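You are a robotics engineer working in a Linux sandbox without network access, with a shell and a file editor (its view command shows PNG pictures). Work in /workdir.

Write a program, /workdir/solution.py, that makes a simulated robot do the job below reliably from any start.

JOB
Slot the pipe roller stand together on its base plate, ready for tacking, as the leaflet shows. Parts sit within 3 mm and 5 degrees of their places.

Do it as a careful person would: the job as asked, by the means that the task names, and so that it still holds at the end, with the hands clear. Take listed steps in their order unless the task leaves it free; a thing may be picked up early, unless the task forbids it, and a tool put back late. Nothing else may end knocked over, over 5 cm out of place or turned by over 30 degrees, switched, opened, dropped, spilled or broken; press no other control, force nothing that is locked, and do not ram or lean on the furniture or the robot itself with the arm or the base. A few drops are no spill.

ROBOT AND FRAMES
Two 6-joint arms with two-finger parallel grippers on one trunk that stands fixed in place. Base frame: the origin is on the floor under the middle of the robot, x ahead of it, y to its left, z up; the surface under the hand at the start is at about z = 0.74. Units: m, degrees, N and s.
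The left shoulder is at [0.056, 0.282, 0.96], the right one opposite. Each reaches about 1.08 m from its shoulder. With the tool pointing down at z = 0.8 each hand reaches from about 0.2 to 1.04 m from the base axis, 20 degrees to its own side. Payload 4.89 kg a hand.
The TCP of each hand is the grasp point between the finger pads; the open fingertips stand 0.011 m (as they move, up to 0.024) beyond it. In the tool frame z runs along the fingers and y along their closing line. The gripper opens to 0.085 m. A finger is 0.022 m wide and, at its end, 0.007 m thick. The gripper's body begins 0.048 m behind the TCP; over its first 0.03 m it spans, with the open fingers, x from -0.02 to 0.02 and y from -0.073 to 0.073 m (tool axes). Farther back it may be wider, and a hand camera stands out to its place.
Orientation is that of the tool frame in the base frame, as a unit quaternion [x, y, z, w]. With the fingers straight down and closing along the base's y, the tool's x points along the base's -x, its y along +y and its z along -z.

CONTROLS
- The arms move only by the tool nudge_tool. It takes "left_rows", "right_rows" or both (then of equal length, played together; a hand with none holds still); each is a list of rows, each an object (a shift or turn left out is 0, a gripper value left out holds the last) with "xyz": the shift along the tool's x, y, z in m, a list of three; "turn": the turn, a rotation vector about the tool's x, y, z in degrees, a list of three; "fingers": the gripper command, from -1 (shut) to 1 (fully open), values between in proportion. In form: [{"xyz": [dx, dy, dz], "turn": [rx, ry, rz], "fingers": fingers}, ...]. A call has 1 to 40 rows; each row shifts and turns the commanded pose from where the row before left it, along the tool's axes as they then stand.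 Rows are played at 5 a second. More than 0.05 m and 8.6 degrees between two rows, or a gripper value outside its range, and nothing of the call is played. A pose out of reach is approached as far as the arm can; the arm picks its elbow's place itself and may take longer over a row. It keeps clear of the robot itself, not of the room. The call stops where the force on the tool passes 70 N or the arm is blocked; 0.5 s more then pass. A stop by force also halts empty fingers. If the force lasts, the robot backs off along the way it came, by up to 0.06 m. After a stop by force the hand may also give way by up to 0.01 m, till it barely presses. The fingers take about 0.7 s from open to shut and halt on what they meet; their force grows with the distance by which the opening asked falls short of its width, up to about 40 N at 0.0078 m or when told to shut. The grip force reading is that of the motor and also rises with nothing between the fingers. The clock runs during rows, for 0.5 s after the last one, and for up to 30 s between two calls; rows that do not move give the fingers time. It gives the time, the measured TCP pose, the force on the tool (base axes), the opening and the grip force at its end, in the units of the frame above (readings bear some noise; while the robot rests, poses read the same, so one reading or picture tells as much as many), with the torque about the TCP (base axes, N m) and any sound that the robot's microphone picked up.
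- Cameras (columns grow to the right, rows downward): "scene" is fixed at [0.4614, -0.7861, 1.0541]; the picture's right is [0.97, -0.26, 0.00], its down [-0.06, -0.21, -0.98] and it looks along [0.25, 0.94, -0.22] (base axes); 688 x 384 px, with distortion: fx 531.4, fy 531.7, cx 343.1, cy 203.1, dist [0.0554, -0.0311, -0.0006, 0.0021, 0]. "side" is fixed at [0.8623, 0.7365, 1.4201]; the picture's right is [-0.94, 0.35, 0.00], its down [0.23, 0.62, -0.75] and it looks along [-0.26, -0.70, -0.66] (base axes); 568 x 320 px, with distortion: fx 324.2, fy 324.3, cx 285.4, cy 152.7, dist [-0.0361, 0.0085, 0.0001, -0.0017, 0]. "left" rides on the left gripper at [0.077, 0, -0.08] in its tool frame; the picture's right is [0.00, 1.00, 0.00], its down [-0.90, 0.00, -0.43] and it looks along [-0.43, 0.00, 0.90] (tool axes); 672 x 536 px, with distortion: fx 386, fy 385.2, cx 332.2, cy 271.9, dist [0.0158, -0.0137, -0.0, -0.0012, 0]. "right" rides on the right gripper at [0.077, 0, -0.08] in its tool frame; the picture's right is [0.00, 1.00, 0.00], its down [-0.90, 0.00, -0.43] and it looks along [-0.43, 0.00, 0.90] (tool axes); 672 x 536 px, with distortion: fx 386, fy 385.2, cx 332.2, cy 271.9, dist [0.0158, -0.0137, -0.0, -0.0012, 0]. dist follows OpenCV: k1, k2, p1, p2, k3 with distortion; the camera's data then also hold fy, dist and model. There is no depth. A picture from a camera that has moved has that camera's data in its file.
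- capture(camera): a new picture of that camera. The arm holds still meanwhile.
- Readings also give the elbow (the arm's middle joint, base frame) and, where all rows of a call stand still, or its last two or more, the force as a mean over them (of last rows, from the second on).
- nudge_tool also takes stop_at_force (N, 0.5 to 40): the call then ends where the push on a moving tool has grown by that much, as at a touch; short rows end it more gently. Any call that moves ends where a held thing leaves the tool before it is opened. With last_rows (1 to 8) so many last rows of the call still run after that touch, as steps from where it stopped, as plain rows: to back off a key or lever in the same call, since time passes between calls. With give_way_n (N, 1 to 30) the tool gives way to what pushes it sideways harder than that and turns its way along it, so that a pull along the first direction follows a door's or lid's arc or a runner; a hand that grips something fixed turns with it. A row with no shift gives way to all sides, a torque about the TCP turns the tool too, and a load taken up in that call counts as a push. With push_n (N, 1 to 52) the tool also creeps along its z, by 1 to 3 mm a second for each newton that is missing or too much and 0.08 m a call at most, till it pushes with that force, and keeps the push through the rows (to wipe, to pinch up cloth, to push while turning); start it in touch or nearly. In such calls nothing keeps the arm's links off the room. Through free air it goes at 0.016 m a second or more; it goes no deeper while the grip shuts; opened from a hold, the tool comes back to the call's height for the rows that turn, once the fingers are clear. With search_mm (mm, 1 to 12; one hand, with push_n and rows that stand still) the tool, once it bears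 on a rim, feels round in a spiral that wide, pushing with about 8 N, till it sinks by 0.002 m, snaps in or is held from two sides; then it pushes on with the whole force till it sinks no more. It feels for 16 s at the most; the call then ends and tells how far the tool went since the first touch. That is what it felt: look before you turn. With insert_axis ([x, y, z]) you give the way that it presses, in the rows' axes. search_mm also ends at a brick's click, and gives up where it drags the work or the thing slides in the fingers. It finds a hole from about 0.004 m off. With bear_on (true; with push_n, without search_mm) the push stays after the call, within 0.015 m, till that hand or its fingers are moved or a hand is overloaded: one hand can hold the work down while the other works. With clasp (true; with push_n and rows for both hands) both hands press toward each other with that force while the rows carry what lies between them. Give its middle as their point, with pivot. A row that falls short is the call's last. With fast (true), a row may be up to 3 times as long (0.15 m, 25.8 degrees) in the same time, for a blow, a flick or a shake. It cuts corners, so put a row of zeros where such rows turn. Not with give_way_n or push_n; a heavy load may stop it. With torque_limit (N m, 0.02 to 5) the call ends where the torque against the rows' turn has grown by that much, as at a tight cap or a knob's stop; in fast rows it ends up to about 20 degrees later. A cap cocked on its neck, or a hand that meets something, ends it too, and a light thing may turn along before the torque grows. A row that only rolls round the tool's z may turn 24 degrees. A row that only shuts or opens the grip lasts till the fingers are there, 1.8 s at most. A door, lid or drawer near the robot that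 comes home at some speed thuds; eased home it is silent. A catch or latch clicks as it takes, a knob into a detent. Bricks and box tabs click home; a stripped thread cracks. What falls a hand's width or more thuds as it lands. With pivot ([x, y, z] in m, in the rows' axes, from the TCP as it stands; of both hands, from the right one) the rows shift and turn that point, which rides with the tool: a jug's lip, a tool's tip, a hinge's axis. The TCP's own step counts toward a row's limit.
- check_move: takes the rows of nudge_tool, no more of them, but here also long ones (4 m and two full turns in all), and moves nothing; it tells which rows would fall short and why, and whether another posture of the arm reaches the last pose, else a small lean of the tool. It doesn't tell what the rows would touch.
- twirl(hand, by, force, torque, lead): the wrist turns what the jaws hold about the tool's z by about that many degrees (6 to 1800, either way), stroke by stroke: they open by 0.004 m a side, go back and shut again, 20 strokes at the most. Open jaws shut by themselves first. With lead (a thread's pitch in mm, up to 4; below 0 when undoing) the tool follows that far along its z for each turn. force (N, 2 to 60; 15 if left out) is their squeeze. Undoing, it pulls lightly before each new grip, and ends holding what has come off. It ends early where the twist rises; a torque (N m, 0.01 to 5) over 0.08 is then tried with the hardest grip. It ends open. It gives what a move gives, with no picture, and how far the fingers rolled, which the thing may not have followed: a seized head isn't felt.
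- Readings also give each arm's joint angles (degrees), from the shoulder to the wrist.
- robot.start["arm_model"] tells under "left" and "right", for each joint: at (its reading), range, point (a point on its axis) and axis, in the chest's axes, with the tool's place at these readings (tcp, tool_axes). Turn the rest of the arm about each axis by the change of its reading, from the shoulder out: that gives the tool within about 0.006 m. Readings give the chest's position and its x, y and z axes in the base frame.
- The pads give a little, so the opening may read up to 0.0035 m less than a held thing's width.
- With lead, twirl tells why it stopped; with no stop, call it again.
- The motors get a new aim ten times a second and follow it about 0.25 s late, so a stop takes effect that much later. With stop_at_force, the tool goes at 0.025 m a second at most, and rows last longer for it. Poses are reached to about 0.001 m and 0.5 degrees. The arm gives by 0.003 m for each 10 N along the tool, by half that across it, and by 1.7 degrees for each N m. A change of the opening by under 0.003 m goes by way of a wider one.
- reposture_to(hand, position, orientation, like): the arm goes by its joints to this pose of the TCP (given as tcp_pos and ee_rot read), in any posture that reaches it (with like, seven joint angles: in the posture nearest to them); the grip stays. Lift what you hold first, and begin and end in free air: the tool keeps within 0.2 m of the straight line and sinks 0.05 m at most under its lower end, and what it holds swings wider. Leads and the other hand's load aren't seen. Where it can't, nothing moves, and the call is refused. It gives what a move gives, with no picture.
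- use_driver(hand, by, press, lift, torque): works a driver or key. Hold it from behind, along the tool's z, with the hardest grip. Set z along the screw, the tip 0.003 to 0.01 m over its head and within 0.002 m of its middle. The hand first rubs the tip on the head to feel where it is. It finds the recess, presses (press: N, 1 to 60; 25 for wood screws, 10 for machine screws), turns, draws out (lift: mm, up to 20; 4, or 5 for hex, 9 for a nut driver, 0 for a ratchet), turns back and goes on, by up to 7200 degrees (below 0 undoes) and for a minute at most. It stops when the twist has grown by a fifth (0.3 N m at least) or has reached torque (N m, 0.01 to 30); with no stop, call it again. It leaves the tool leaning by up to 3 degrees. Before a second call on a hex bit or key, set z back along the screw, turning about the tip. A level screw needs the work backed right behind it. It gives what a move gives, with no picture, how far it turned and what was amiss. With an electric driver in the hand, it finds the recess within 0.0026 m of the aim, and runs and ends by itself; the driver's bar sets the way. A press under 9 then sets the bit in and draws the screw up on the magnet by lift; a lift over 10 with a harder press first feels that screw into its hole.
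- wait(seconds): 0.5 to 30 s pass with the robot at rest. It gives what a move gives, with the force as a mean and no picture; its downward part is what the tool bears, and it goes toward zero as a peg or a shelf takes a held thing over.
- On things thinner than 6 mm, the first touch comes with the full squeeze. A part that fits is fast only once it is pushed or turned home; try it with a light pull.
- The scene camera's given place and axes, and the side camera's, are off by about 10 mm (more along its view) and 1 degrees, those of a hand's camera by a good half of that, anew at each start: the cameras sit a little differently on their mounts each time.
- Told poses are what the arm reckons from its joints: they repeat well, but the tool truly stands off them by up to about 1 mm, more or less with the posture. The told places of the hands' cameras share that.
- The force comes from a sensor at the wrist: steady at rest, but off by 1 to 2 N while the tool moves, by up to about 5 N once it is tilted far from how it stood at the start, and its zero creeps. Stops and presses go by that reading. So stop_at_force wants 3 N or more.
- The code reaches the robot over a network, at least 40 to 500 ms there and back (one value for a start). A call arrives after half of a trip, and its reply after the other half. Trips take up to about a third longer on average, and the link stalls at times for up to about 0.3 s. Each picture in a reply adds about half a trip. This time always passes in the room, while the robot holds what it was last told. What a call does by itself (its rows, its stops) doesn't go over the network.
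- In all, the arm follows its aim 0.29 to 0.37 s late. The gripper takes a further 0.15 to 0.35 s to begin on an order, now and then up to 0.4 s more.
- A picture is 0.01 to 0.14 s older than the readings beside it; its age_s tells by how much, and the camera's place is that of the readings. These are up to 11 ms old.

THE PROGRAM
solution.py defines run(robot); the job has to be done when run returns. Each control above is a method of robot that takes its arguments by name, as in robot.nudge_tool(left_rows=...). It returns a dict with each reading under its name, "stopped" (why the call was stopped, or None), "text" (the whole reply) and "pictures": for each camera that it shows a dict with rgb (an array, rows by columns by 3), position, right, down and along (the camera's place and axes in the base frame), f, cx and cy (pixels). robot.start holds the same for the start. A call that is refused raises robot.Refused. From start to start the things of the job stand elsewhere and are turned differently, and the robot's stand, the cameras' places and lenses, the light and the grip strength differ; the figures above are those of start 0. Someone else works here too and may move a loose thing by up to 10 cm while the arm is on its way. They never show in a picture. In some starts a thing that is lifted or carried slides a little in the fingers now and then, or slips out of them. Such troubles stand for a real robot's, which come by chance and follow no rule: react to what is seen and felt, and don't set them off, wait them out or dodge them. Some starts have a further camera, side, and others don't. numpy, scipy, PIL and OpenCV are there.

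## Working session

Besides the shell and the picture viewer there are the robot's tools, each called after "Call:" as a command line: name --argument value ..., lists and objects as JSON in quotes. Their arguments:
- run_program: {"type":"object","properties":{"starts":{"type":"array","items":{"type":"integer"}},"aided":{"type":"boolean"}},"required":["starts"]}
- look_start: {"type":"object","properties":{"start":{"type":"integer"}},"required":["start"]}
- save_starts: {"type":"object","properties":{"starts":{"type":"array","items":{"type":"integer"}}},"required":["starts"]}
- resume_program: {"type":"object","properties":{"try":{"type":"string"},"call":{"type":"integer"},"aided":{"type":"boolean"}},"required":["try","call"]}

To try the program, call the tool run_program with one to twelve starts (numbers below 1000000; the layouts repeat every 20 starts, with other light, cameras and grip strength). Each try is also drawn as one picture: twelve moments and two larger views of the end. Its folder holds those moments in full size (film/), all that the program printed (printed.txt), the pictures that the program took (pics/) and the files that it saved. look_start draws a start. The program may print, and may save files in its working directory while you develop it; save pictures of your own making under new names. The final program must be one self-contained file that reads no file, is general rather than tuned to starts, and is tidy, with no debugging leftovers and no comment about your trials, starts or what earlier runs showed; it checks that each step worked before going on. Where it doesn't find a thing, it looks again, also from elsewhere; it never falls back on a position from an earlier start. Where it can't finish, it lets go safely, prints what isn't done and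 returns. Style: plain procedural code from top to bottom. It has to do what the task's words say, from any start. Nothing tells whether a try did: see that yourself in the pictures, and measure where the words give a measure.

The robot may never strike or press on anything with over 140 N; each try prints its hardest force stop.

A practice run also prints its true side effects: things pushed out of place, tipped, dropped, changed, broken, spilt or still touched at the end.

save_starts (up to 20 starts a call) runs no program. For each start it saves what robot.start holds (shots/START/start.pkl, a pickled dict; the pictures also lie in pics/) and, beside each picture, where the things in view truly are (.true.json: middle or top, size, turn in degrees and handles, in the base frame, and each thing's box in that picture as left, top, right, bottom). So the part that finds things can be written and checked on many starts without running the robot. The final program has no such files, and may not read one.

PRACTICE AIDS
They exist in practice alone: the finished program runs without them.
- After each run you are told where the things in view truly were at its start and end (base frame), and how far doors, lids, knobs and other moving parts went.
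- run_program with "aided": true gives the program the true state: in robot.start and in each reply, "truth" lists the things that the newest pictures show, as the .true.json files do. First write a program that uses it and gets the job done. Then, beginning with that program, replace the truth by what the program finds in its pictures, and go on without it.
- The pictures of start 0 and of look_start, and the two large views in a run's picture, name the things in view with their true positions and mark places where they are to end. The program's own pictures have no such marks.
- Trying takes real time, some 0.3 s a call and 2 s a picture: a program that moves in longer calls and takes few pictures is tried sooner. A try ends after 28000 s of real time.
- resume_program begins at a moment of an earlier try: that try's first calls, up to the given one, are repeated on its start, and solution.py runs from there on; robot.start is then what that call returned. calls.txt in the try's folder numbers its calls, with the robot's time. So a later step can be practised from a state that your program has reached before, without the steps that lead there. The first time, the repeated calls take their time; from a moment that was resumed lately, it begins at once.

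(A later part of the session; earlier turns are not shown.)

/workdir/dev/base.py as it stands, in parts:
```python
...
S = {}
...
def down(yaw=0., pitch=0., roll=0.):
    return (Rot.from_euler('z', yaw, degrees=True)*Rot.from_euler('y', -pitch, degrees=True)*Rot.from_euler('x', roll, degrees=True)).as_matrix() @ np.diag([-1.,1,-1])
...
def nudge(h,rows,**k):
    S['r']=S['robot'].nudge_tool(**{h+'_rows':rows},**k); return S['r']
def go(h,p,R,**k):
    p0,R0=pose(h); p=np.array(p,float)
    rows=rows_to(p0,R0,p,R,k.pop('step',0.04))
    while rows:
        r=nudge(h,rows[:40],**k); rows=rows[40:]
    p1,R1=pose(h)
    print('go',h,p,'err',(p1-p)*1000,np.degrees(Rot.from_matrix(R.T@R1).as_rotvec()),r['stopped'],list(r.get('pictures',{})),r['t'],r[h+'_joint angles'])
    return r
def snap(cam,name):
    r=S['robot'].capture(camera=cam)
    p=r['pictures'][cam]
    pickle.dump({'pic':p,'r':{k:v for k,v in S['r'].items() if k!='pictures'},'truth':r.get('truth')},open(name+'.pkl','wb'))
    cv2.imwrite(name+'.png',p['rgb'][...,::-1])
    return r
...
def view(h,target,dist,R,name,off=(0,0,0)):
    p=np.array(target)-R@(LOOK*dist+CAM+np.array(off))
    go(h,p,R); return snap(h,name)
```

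View /tmp/B.png

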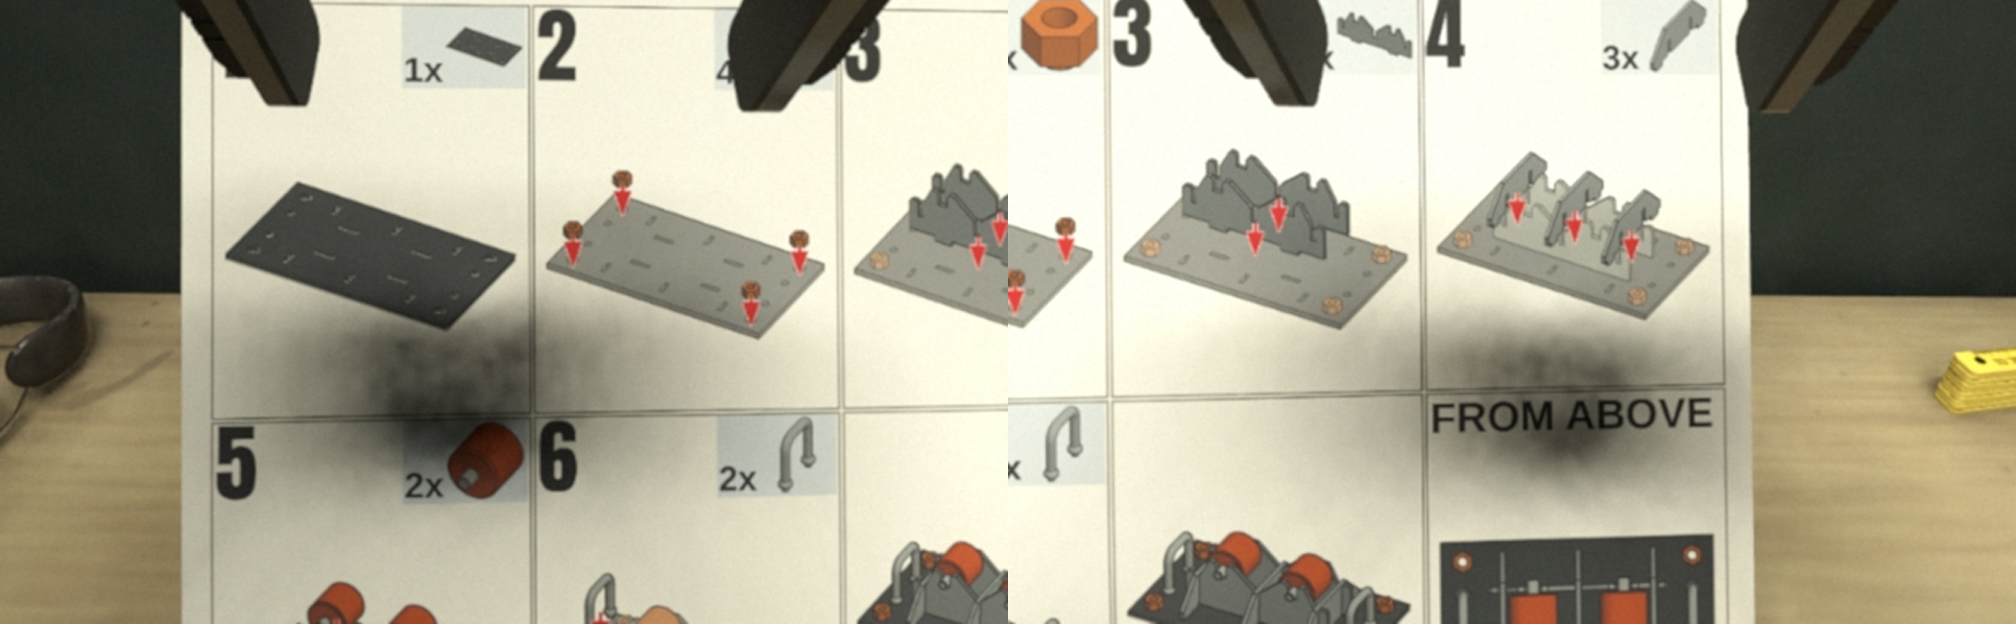

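View /tmp/C.png

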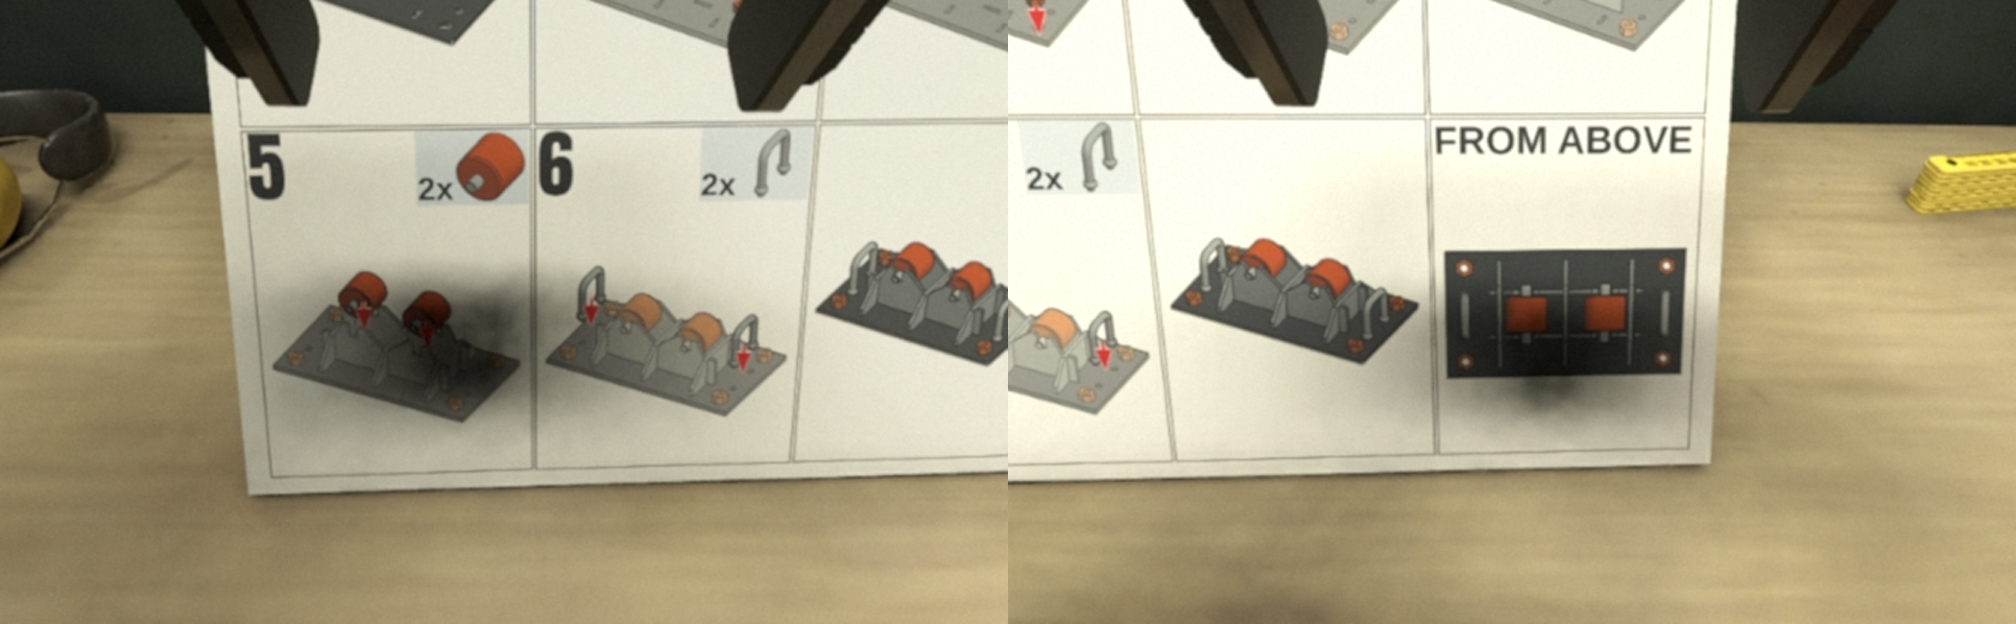

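```bash
cd /workdir; cat dev/base.py > solution.py; cat >> solution.py <<'EOF'
def run(robot):
    S['robot']=robot; S['r']=robot.start
    go('right',[0.5,-0.35,1.05],down())
    P=np.array([0.669,0.126,0.748])
    view('left',P,0.30,down(17,-25),'p0',off=(-0.03,0,0))
    view('left',P,0.27,down(107,-25),'p1',off=(0,0,0))
    view('left',P,0.27,down(60,0),'p2')
    view('left',P,0.27,down(0,0),'p3')
    view('left',P,0.27,down(-73,-10),'p4')
    ex=np.array([np.cos(np.radians(17)),np.sin(np.radians(17)),0]); ey=np.array([-ex[1],ex[0],0])
    view('left',P-0.09*ex,0.15,down(-73,-25),'p5')
    view('left',P+0.0*ex,0.15,down(-73,-25),'p6')
    view('left',P+0.09*ex,0.15,down(-73,-25),'p7')
    go('left',[0.6,0.3,0.95],down())
    view('left',[0.626,0.35,0.775],0.19,down(0,25),'w0')
    view('left',[0.71,0.35,0.775],0.19,down(0,-10),'w1')
    view('left',[0.77,0.35,0.79],0.19,down(0,0),'w2')
    view('left',[0.72,0.35,0.79],0.22,down(90,0),'w3')
    go('left',[0.5,0.35,1.0],down())
    view('right',[0.655,-0.23,0.779],0.17,down(90,25),'h0')
    view('right',[0.77,-0.309,0.777],0.17,down(90,25),'h1')
    view('right',[0.77,-0.309,0.777],0.17,down(0,10),'h2')
    view('right',[0.551,-0.16,0.747],0.15,down(0,25),'n0')
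    view('right',[0.551,-0.16,0.747],0.15,down(0,-10),'n1')
EOF
```

```text
(no output)
```

Call:
run_program --starts '[0]' --aided true

```text
start 0: the program ran to its end; ended at 46 s after 37 calls; force stops 0; side effects: none; picture: runs/003_start0/film.png
truly, at the start (base frame, m): slotted base plate middle [0.669, 0.126, 0.744], turned 17.0 degrees; cross web middle [0.626, 0.35, 0.775], turned -90.0 degrees; cross web middle [0.668, 0.35, 0.775], turned -90.0 degrees; cross web middle [0.71, 0.35, 0.775], turned -90.0 degrees; notched side cheek middle [0.752, 0.35, 0.787], turned -90.0 degrees; notched side cheek middle [0.794, 0.35, 0.787], turned -90.0 degrees; orange roller middle [0.77, -0.199, 0.777], turned -90.0 degrees; loop handle middle [0.655, -0.175, 0.779], turned -90.0 degrees; orange roller middle [0.77, -0.309, 0.777], turned -90.0 degrees; loop handle middle [0.655, -0.23, 0.779], turned -90.0 degrees; coppered weld nut middle [0.757, -0.073, 0.747], turned -86.0 degrees; coppered weld nut middle [0.674, -0.023, 0.747], turned -108.0 degrees; coppered weld nut middle [0.584, -0.056, 0.747], turned 146.0 degrees; coppered weld nut middle [0.551, -0.16, 0.747], turned -69.0 degrees
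truly, at the end (base frame, m): slotted base plate middle [0.669, 0.126, 0.744], turned 17.0 degrees; cross web middle [0.626, 0.35, 0.775], turned -90.0 degrees; cross web middle [0.668, 0.35, 0.775], turned -90.0 degrees; cross web middle [0.71, 0.35, 0.775], turned -90.0 degrees; notched side cheek middle [0.752, 0.35, 0.787], turned -90.0 degrees; notched side cheek middle [0.794, 0.35, 0.787], turned -90.0 degrees; orange roller middle [0.77, -0.199, 0.777], turned -90.0 degrees; loop handle middle [0.655, -0.175, 0.779], turned -90.0 degrees; orange roller middle [0.77, -0.309, 0.777], turned -90.0 degrees; loop handle middle [0.655, -0.23, 0.779], turned -90.0 degrees; coppered weld nut middle [0.757, -0.073, 0.747], turned -86.0 degrees; coppered weld nut middle [0.674, -0.023, 0.747], turned -108.0 degrees; coppered weld nut middle [0.584, -0.056, 0.747], turned 146.0 degrees; coppered weld nut middle [0.551, -0.16, 0.747], turned -69.0 degrees
.0929  0.281  -0.32  ] None [] 6.7 [2.9, 22.8, 0.0, 104.2, 136.1, 66.4, 112.2]
go left [0.6493 0.0919 0.9116] err [-0.0014  0.219  -0.522 ] [-0.0993 -0.0573  0.0978] None [] 9.0 [17.7, 29.7, 0.0, 86.9, 116.6, 90.2, 77.6]
go left [0.6296 0.126  0.9116] err [-0.0028 -0.6     0.178 ] [ 0.2292 -0.1146 -0.2292] None [] 11.5 [15.2, 25.6, 0.0, 93.4, 119.1, 89.9, 15.4]
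go left [0.666  0.1359 0.916 ] err [-0.3634 -0.2322 -0.2775] [-0.1645  0.2326  0.3342] None [] 14.4 [16.7, 32.1, 0.0, 81.4, 107.9, 98.5, -56.3]
go left [0.593  0.0666 0.7929] err [ 0.5604 -0.0278  0.6528] [-0.0333 -0.2413 -0.1592] None [] 16.1 [27.9, 43.4, 0.0, 81.5, 106.9, 107.3, -42.2]
go left [0.6791 0.0929 0.7929] err [-0.2071  0.1587  0.0528] [ 0.0964  0.1098 -0.2248] None [] 17.6 [23.3, 50.2, 0.0, 69.0, 102.3, 108.9, -46.7]
go left [0.7652 0.1193 0.7929] err [ 0.0255 -0.3547 -0.3472] [-0.0276  0.1106  0.3345] None [] 19.1 [19.3, 58.9, 0.0, 52.3, 95.7, 110.0, -51.2]
go left [0.6  0.3  0.95] err [-0.4 -0.6 -0.9] [ 0.3438  0.     -0.2292] None [] 22.1 [-1.6, 12.2, 0.0, 105.8, 118.0, 89.6, -1.4]
go left [0.5829 0.35   0.8558] err [0.4924 0.4    1.204 ] [-0.2238  0.0419  0.0496] None [] 23.6 [-8.8, 15.2, 0.0, 133.6, 173.5, 86.5, -8.0]
go left [0.721  0.35   0.8659] err [-0.8434 -0.5    -0.801 ] [-0.1042  0.0983 -0.1242] None [] 25.5 [-5.2, 35.8, 0.0, 82.1, 107.8, 91.0, -5.0]
go left [0.7651 0.35   0.8814] err [0.6091 0.     0.6623] [0.2292 0.2292 0.2292] None [] 26.8 [-5.3, 35.8, 0.0, 81.5, 117.1, 89.7, -5.6]
go left [0.72   0.3322 0.9085] err [ 0.      0.3422 -0.3068] [ 0.6483 -0.1621 -0.1621] None [] 30.1 [-4.0, 28.6, 0.0, 89.4, 118.6, 90.1, 86.1]
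go left [0.5  0.35 1.  ] err [-0.3  0.   0.6] [0.     0.2292 0.    ] None [] 33.4 [-8.5, -5.4, 0.0, 116.4, 110.7, 90.0, -8.4]
go right [ 0.655  -0.2577  0.8471] err [-0.4    -1.0484 -0.2846] [-0.2548  0.0918 -0.0265] None [] 36.6 [-7.2, 27.3, 0.0, 105.3, 129.0, 65.4, -98.1]
go right [ 0.77   -0.3367  0.8451] err [ 0.1    -0.0484  0.1154] [0.2109 0.1709 0.2023] None [] 38.3 [-12.4, 39.3, 0.0, 83.9, 117.6, 65.7, -103.4]
go right [ 0.7609 -0.309   0.8499] err [-0.3121 -0.1     0.5786] [-0.3425 -0.0983  0.03  ] None [] 41.6 [-2.2, 34.9, 0.0, 92.4, 137.4, 89.3, -2.1]
go right [ 0.5388 -0.16    0.8024] err [ 0.3108 -1.     -1.4731] [ 0.3605 -0.07    0.0375] None [] 43.9 [17.6, 26.7, 0.0, 130.0, 180.6, 97.7, 16.1]
go right [ 0.5728 -0.16    0.7994] err [-0.3582  0.7     0.2372] [ 0.04   -0.0158 -0.4567] None [] 45.8 [12.6, 30.5, 0.0, 103.2, 124.0, 87.9, 12.0]
```

```bash
cd /workdir; cat > dev/mont.py <<'EOF'
import sys,cv2,numpy as np
out,cols,sc=sys.argv[1],int(sys.argv[2]),float(sys.argv[3])
ims=[]
for f in sys.argv[4:]:
    im=cv2.imread(f); im=cv2.resize(im,None,fx=sc,fy=sc,interpolation=cv2.INTER_AREA if sc<1 else cv2.INTER_CUBIC)
    if ims: im=cv2.resize(im,ims[0].shape[1::-1])
    cv2.putText(im,f.split('/')[-1][:-4],(4,14),0,0.5,(0,255,255),1); ims.append(im)
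while len(ims)%cols: ims.append(np.zeros_like(ims[0]))
cv2.imwrite(out,np.vstack([np.hstack(ims[i:i+cols]) for i in range(0,len(ims),cols)]))
EOF
cd runs/003_start0; python3 ../../dev/mont.py /tmp/a.png 3 1 p0.png p1.png p2.png p5.png p6.png p7.png;  python3 ../../dev/mont.py /tmp/b.png 3 1 w0.png w1.png w2.png w3.png h0.png h1.png h2.png n0.png n1.png
```

```text
(no output)
```

View /tmp/a.png

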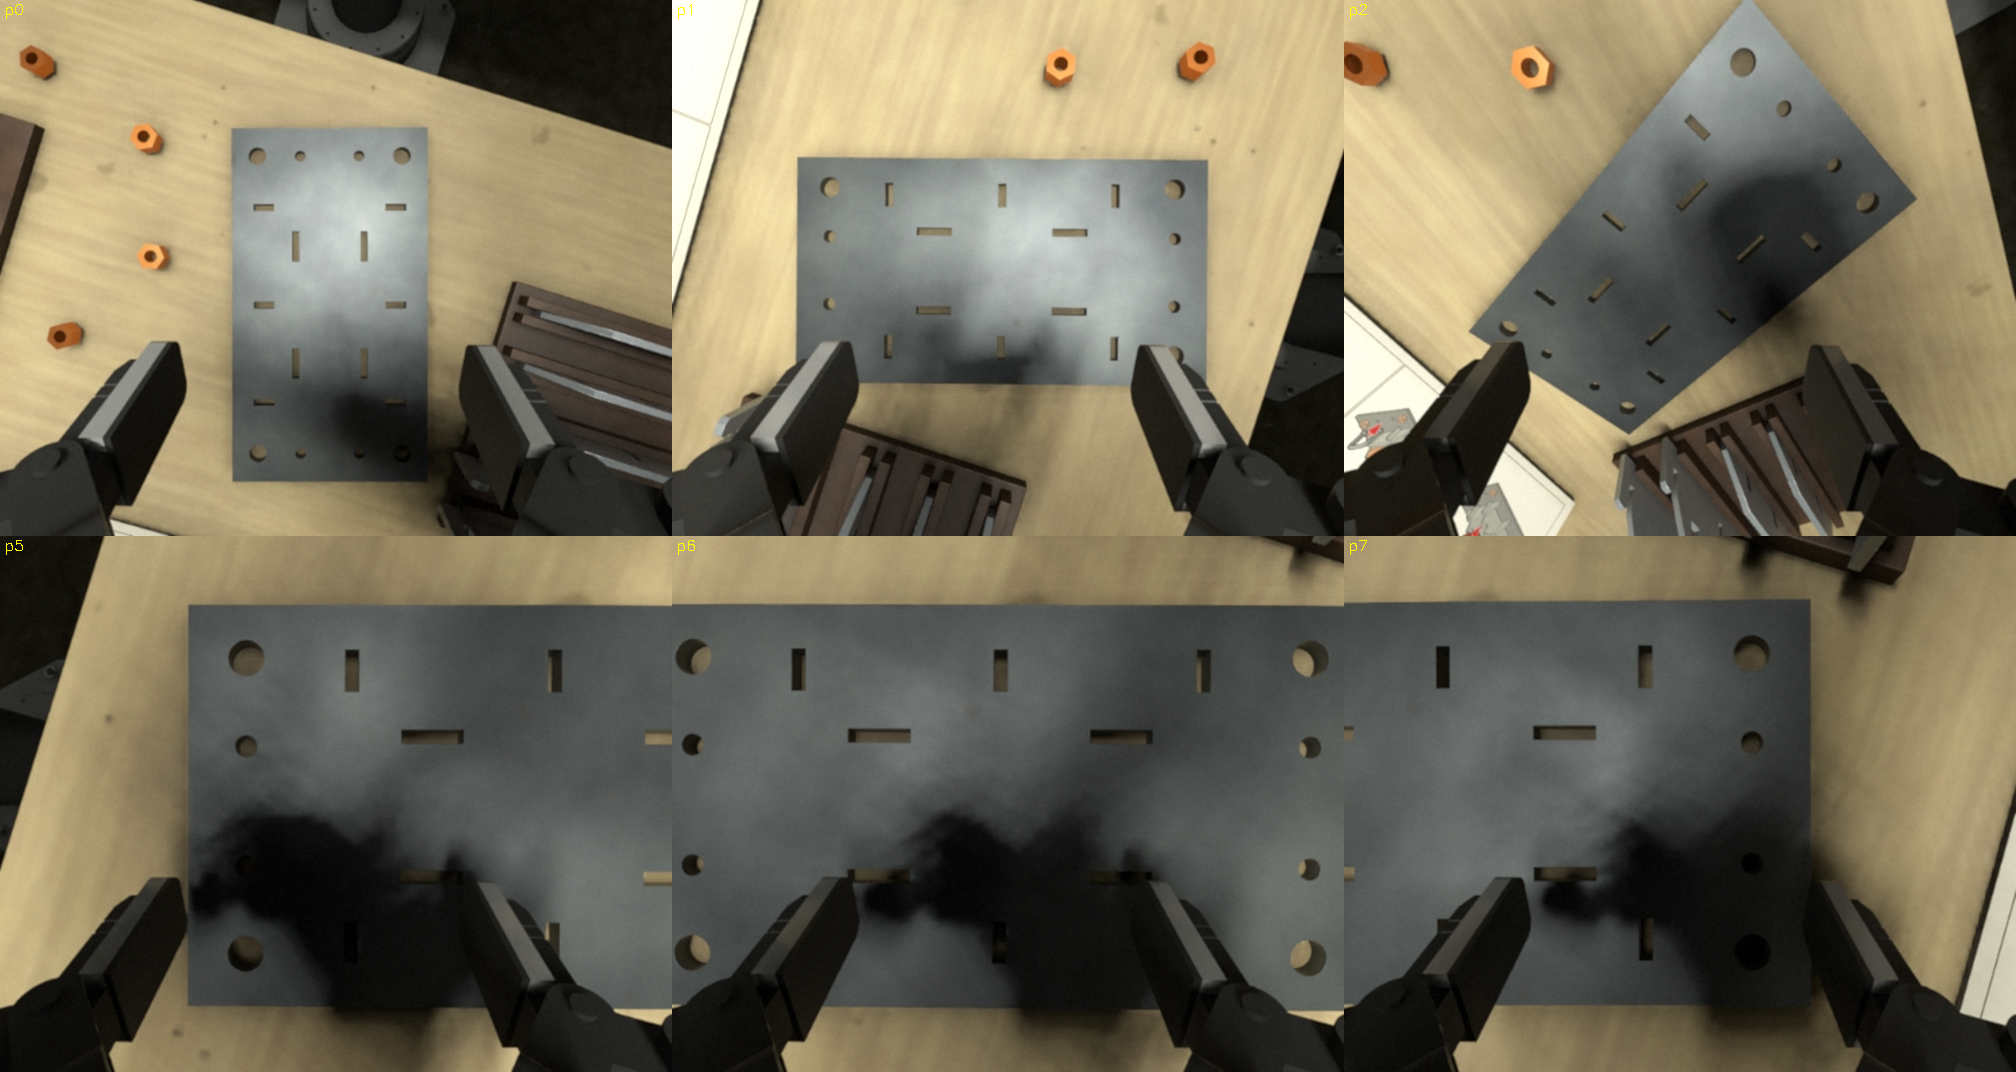

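View /tmp/b.png

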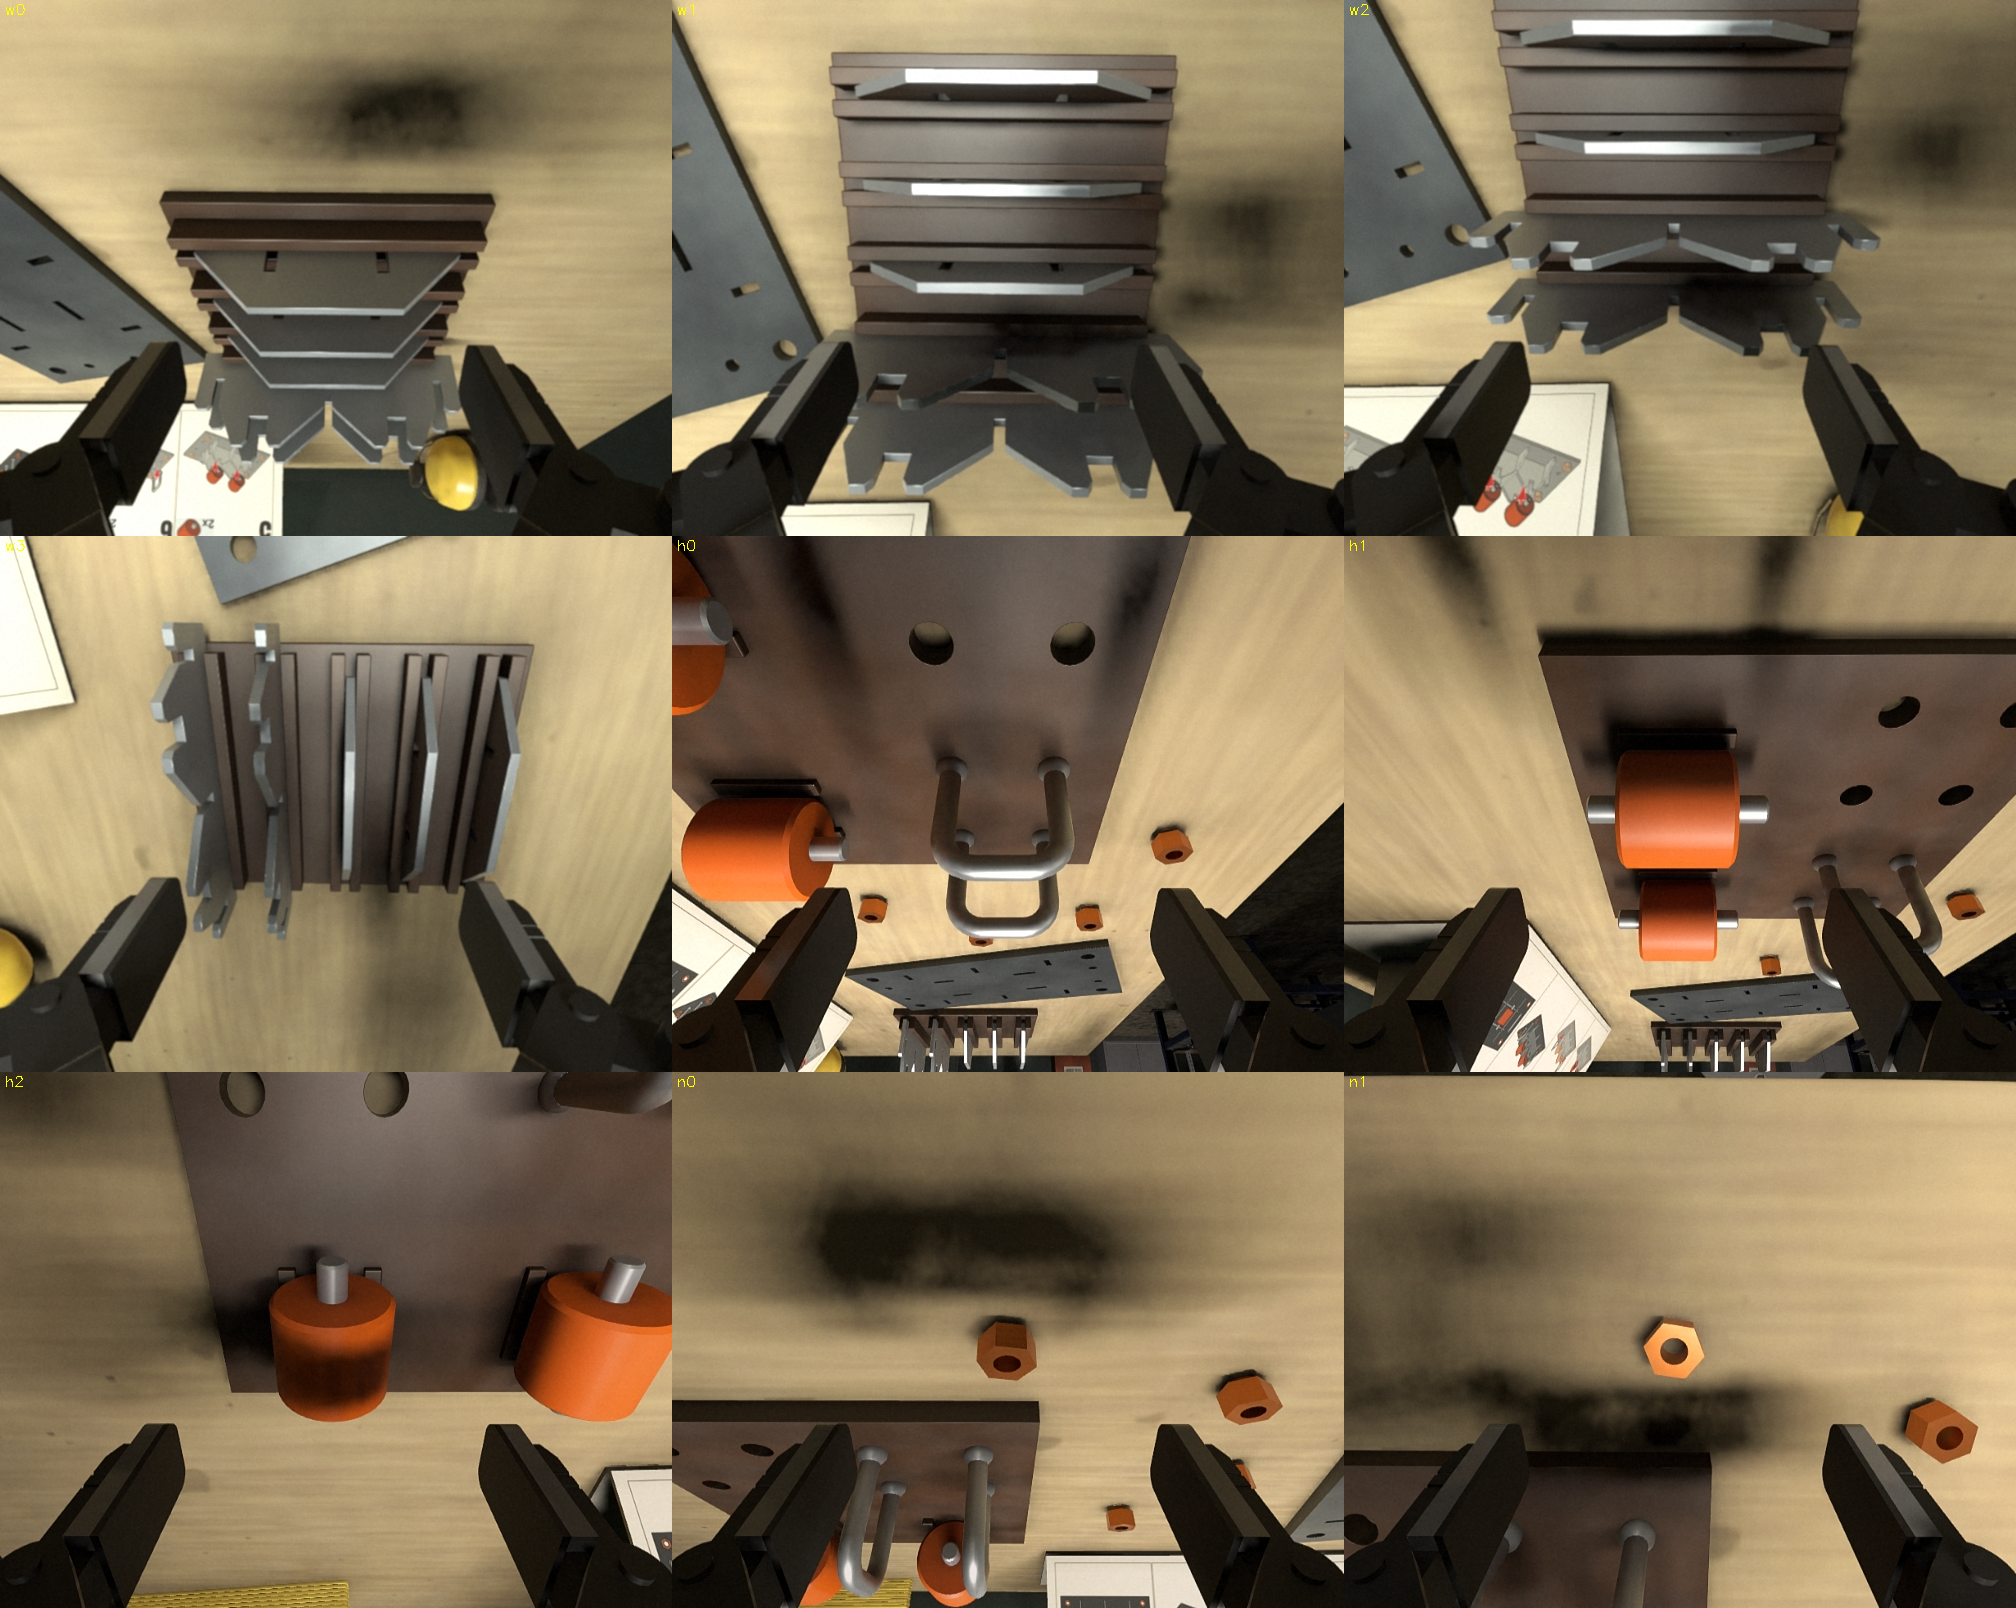

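```bash
cd /workdir; cat >> dev/base.py <<'EOF'
def grip(h,w):
    f=-1 if w<=0 else min(1,-1+2*w/0.085)
    r=nudge(h,[{'fingers':f}]); print('grip',h,w,r[h+'_gripper_width'],r[h+'_grasp_force'],r[h+'_force'],r['t'],r['stopped']); return r
def tr(name,near):
    t=[t for t in S['robot'].capture(camera='side')['truth'] if name in t['name']]
    if t: print(min(t,key=lambda t:np.linalg.norm(np.array(t['centre'][:2])-near[:2])))
EOF
cat dev/base.py > solution.py; cat >> solution.py <<'EOF'
def run(robot):
    S['robot']=robot; S['r']=robot.start
    go('right',[0.5,-0.35,1.05],down())
    for nm,x,z in [('cheek',0.752,0.795),('web',0.626,0.803)]:
        grip('left',0.025)
        go('left',[x,0.35,0.90],down(90)); snap('left',nm+'_above')
        go('left',[x,0.35,z],down(90),step=0.01,stop_at_force=8); snap('left',nm+'_open')
        grip('left',0); snap('left',nm+'_shut')
        r=go('left',[x,0.35,0.90],down(90),step=0.02); snap('left',nm+'_up'); tr(nm,np.array([x,0.35]))
        print(robot.wait(seconds=0.5)['text'])
        go('left',[0.65,0.15,0.98],down(0))
        view('right',[0.65,0.15,0.96],0.22,down(90,50),nm+'_face',off=(-0.02,0,0))
        view('right',[0.65,0.15,0.96],0.17,down(90,64),nm+'_face2',off=(-0.02,0,0))
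        snap('left',nm+'_own')
        go('right',[0.55,-0.25,1.05],down(90,30))
        go('left',[x,0.35,0.90],down(90))
        go('left',[x,0.35,z+0.03],down(90))
        r=go('left',[x,0.35,z-0.003],down(90),step=0.005,stop_at_force=8); print(r['text'])
        grip('left',0.025)
        go('left',[x,0.35,0.90],down(90))
    go('left',[0.55,0.35,1.05],down(-90,30))
    for nm,x,y,z,yaw,w in [('handle',0.655,-0.23,0.818,90,0.04),('roller',0.77,-0.309,0.788,90,0.08),('nut',0.551,-0.16,0.7695,-69+90,0.04)]:
        grip('right',w)
        go('right',[x,y,0.90],down(yaw if nm=='nut' else 0)); snap('right',nm+'_above')
        yaw=yaw if nm=='nut' else 0
        go('right',[x,y,z],down(yaw),step=0.01,stop_at_force=8); snap('right',nm+'_open')
        grip('right',0); snap('right',nm+'_shut')
        r=go('right',[x,y,0.90],down(yaw),step=0.02); snap('right',nm+'_up'); tr(nm,np.array([x,y]))
        print(robot.wait(seconds=0.5)['text'])
        go('right',[0.65,-0.1,0.98],down(0))
        view('left',[0.65,-0.1,0.95],0.17,down(-90,64),nm+'_face',off=(-0.02,0,0))
        go('right',[0.65,-0.1,0.98],down(90)); snap('left',nm+'_face2')
        go('left',[0.55,0.25,1.05],down(-90,30))
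        go('right',[x,y,0.90],down(yaw))
        go('right',[x,y,z+0.02],down(yaw))
        r=go('right',[x,y,z-0.003],down(yaw),step=0.005,stop_at_force=8); print(r['text'])
        grip('right',w)
        go('right',[x,y,0.90],down(yaw))
EOF
```

```text
(no output)
```

Call:
run_program --starts '[0]' --aided true

```text
start 0: the program ran to its end; ended at 166 s after 114 calls; force stops 0; side effects: none; picture: runs/004_start0/film.png
truly, at the start (base frame, m): slotted base plate middle [0.669, 0.126, 0.744], turned 17.0 degrees; cross web middle [0.626, 0.35, 0.775], turned -90.0 degrees; cross web middle [0.668, 0.35, 0.775], turned -90.0 degrees; cross web middle [0.71, 0.35, 0.775], turned -90.0 degrees; notched side cheek middle [0.752, 0.35, 0.787], turned -90.0 degrees; notched side cheek middle [0.794, 0.35, 0.787], turned -90.0 degrees; orange roller middle [0.77, -0.199, 0.777], turned -90.0 degrees; loop handle middle [0.655, -0.175, 0.779], turned -90.0 degrees; orange roller middle [0.77, -0.309, 0.777], turned -90.0 degrees; loop handle middle [0.655, -0.23, 0.779], turned -90.0 degrees; coppered weld nut middle [0.757, -0.073, 0.747], turned -86.0 degrees; coppered weld nut middle [0.674, -0.023, 0.747], turned -108.0 degrees; coppered weld nut middle [0.584, -0.056, 0.747], turned 146.0 degrees; coppered weld nut middle [0.551, -0.16, 0.747], turned -69.0 degrees
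truly, at the end (base frame, m): slotted base plate middle [0.669, 0.126, 0.744], turned 17.0 degrees; cross web middle [0.626, 0.35, 0.775], turned -90.0 degrees; cross web middle [0.668, 0.35, 0.775], turned -90.0 degrees; cross web middle [0.71, 0.35, 0.775], turned -90.0 degrees; notched side cheek middle [0.752, 0.35, 0.787], turned -90.0 degrees; notched side cheek middle [0.794, 0.35, 0.787], turned -90.0 degrees; orange roller middle [0.77, -0.199, 0.777], turned -90.0 degrees; loop handle middle [0.655, -0.175, 0.779], turned -90.0 degrees; orange roller middle [0.77, -0.309, 0.777], turned -90.0 degrees; loop handle middle [0.656, -0.229, 0.779], turned -90.0 degrees; coppered weld nut middle [0.757, -0.073, 0.747], turned -86.0 degrees; coppered weld nut middle [0.674, -0.023, 0.747], turned -108.0 degrees; coppered weld nut middle [0.584, -0.056, 0.747], turned 146.0 degrees; coppered weld nut middle [0.552, -0.159, 0.747], turned -69.0 degrees
ght_gripper_width: 0.0189
right_grasp_force: 39.9
right_joint angles: [13.9, 16.1, 0.0, 109.3, 125.7, 89.8, -6.9]
right_elbow: [0.173, -0.385, 1.3679]
chest position: [-0.0, -0.0001, 0.9601]
chest axes: [[1.0, 0.0, 0.0], [0.0, 1.0, 0.0], [0.0, 0.0, 1.0]]
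go right [ 0.65 -0.1   0.98] err [-0.5  1.1  0.2] [ 0.2292  0.     -0.3438] None [] 151.2 [17.1, 25.8, 0.0, 82.1, 107.8, 90.2, 16.8]
go left [ 0.65   -0.0269  0.9675] err [-69.     371.8962  19.266 ] [39.293  26.9252 65.2096] None [] 152.2 [-14.2, 14.2, 0.0, 95.5, 89.5, 74.1, 175.4]
go right [ 0.65 -0.1   0.98] err [ 1.  -0.4 -0.5] [-0.081  -0.081   0.1621] None [] 155.5 [16.9, 25.9, 0.0, 82.1, 107.9, 90.0, -72.9]
go left [0.55 0.25 1.05] err [ 31.   95.2 -63.4] [18.4494 -2.5207 72.8934] None [] 156.6 [-14.3, 14.5, 0.0, 95.2, 88.9, 74.0, 175.3]
go right [ 0.551 -0.16   0.9  ] err [-0.2 -0.9  1. ] [ 0.2254  0.0418 -0.0915] None [] 159.2 [14.0, 16.1, 0.0, 108.9, 125.1, 90.2, -7.2]
go right [ 0.551  -0.16    0.7895] err [-0.1  0.4  0.4] [ 0.3171  0.1753 -0.2041] None [] 160.5 [14.1, 27.3, 0.0, 114.0, 141.2, 90.3, -7.1]
go right [ 0.551  -0.16    0.7665] err [0.2 0.2 2.9] [-0.0918 -0.1335  0.2674] stopped in row 5 (right hand): the force on the tool changed by as much as was asked; the commanded pose now lies on the row's line, as far along as the tool got [] 162.4 [13.9, 29.6, 0.0, 114.7, 144.4, 89.9, -6.8]
t: 162.4
left_tcp_pos: [0.581, 0.3452, 0.9867]
left_ee_rot: [0.969, 0.106, -0.153, 0.165]
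left_force: [0.7, -1.2, 0.5]
left_torque: [0.22, 0.08, -0.07]
left_gripper_width: 0.0248
left_grasp_force: 0.0
left_joint angles: [-14.3, 14.5, 0.0, 95.2, 88.9, 74.0, 175.3]
left_elbow: [0.1649, 0.439, 1.372]
right_tcp_pos: [0.5512, -0.1598, 0.7694]
right_ee_rot: [-0.18, 0.984, 0.001, 0.001]
right_force: [0.1, -0.2, 1.3]
right_torque: [0.03, -0.03, -0.02]
right_gripper_width: 0.0189
right_grasp_force: 39.9
right_joint angles: [13.9, 29.6, 0.0, 114.7, 144.4, 89.9, -6.8]
right_elbow: [0.2621, -0.363, 1.3302]
right joints allow a turn about the tool's z of: [180.0, -160.0]
chest position: [-0.0, -0.0001, 0.9601]
chest axes: [[1.0, 0.0, 0.0], [0.0, 1.0, 0.0], [0.0, 0.0, 1.0]]
stopped in row 5 (right hand): the force on the tool changed by as much as was asked; the commanded pose now lies on the row's line, as far along as the tool got
grip right 0.04 0.04 0.1 [0.5, -0.5, 0.8] 164.0 None
go right [ 0.551 -0.16   0.9  ] err [-0.2 -1.  -0.4] [-0.338  -0.0626 -0.2041] None [] 165.6 [13.7, 16.2, 0.0, 109.1, 125.3, 89.6, -7.5]
```

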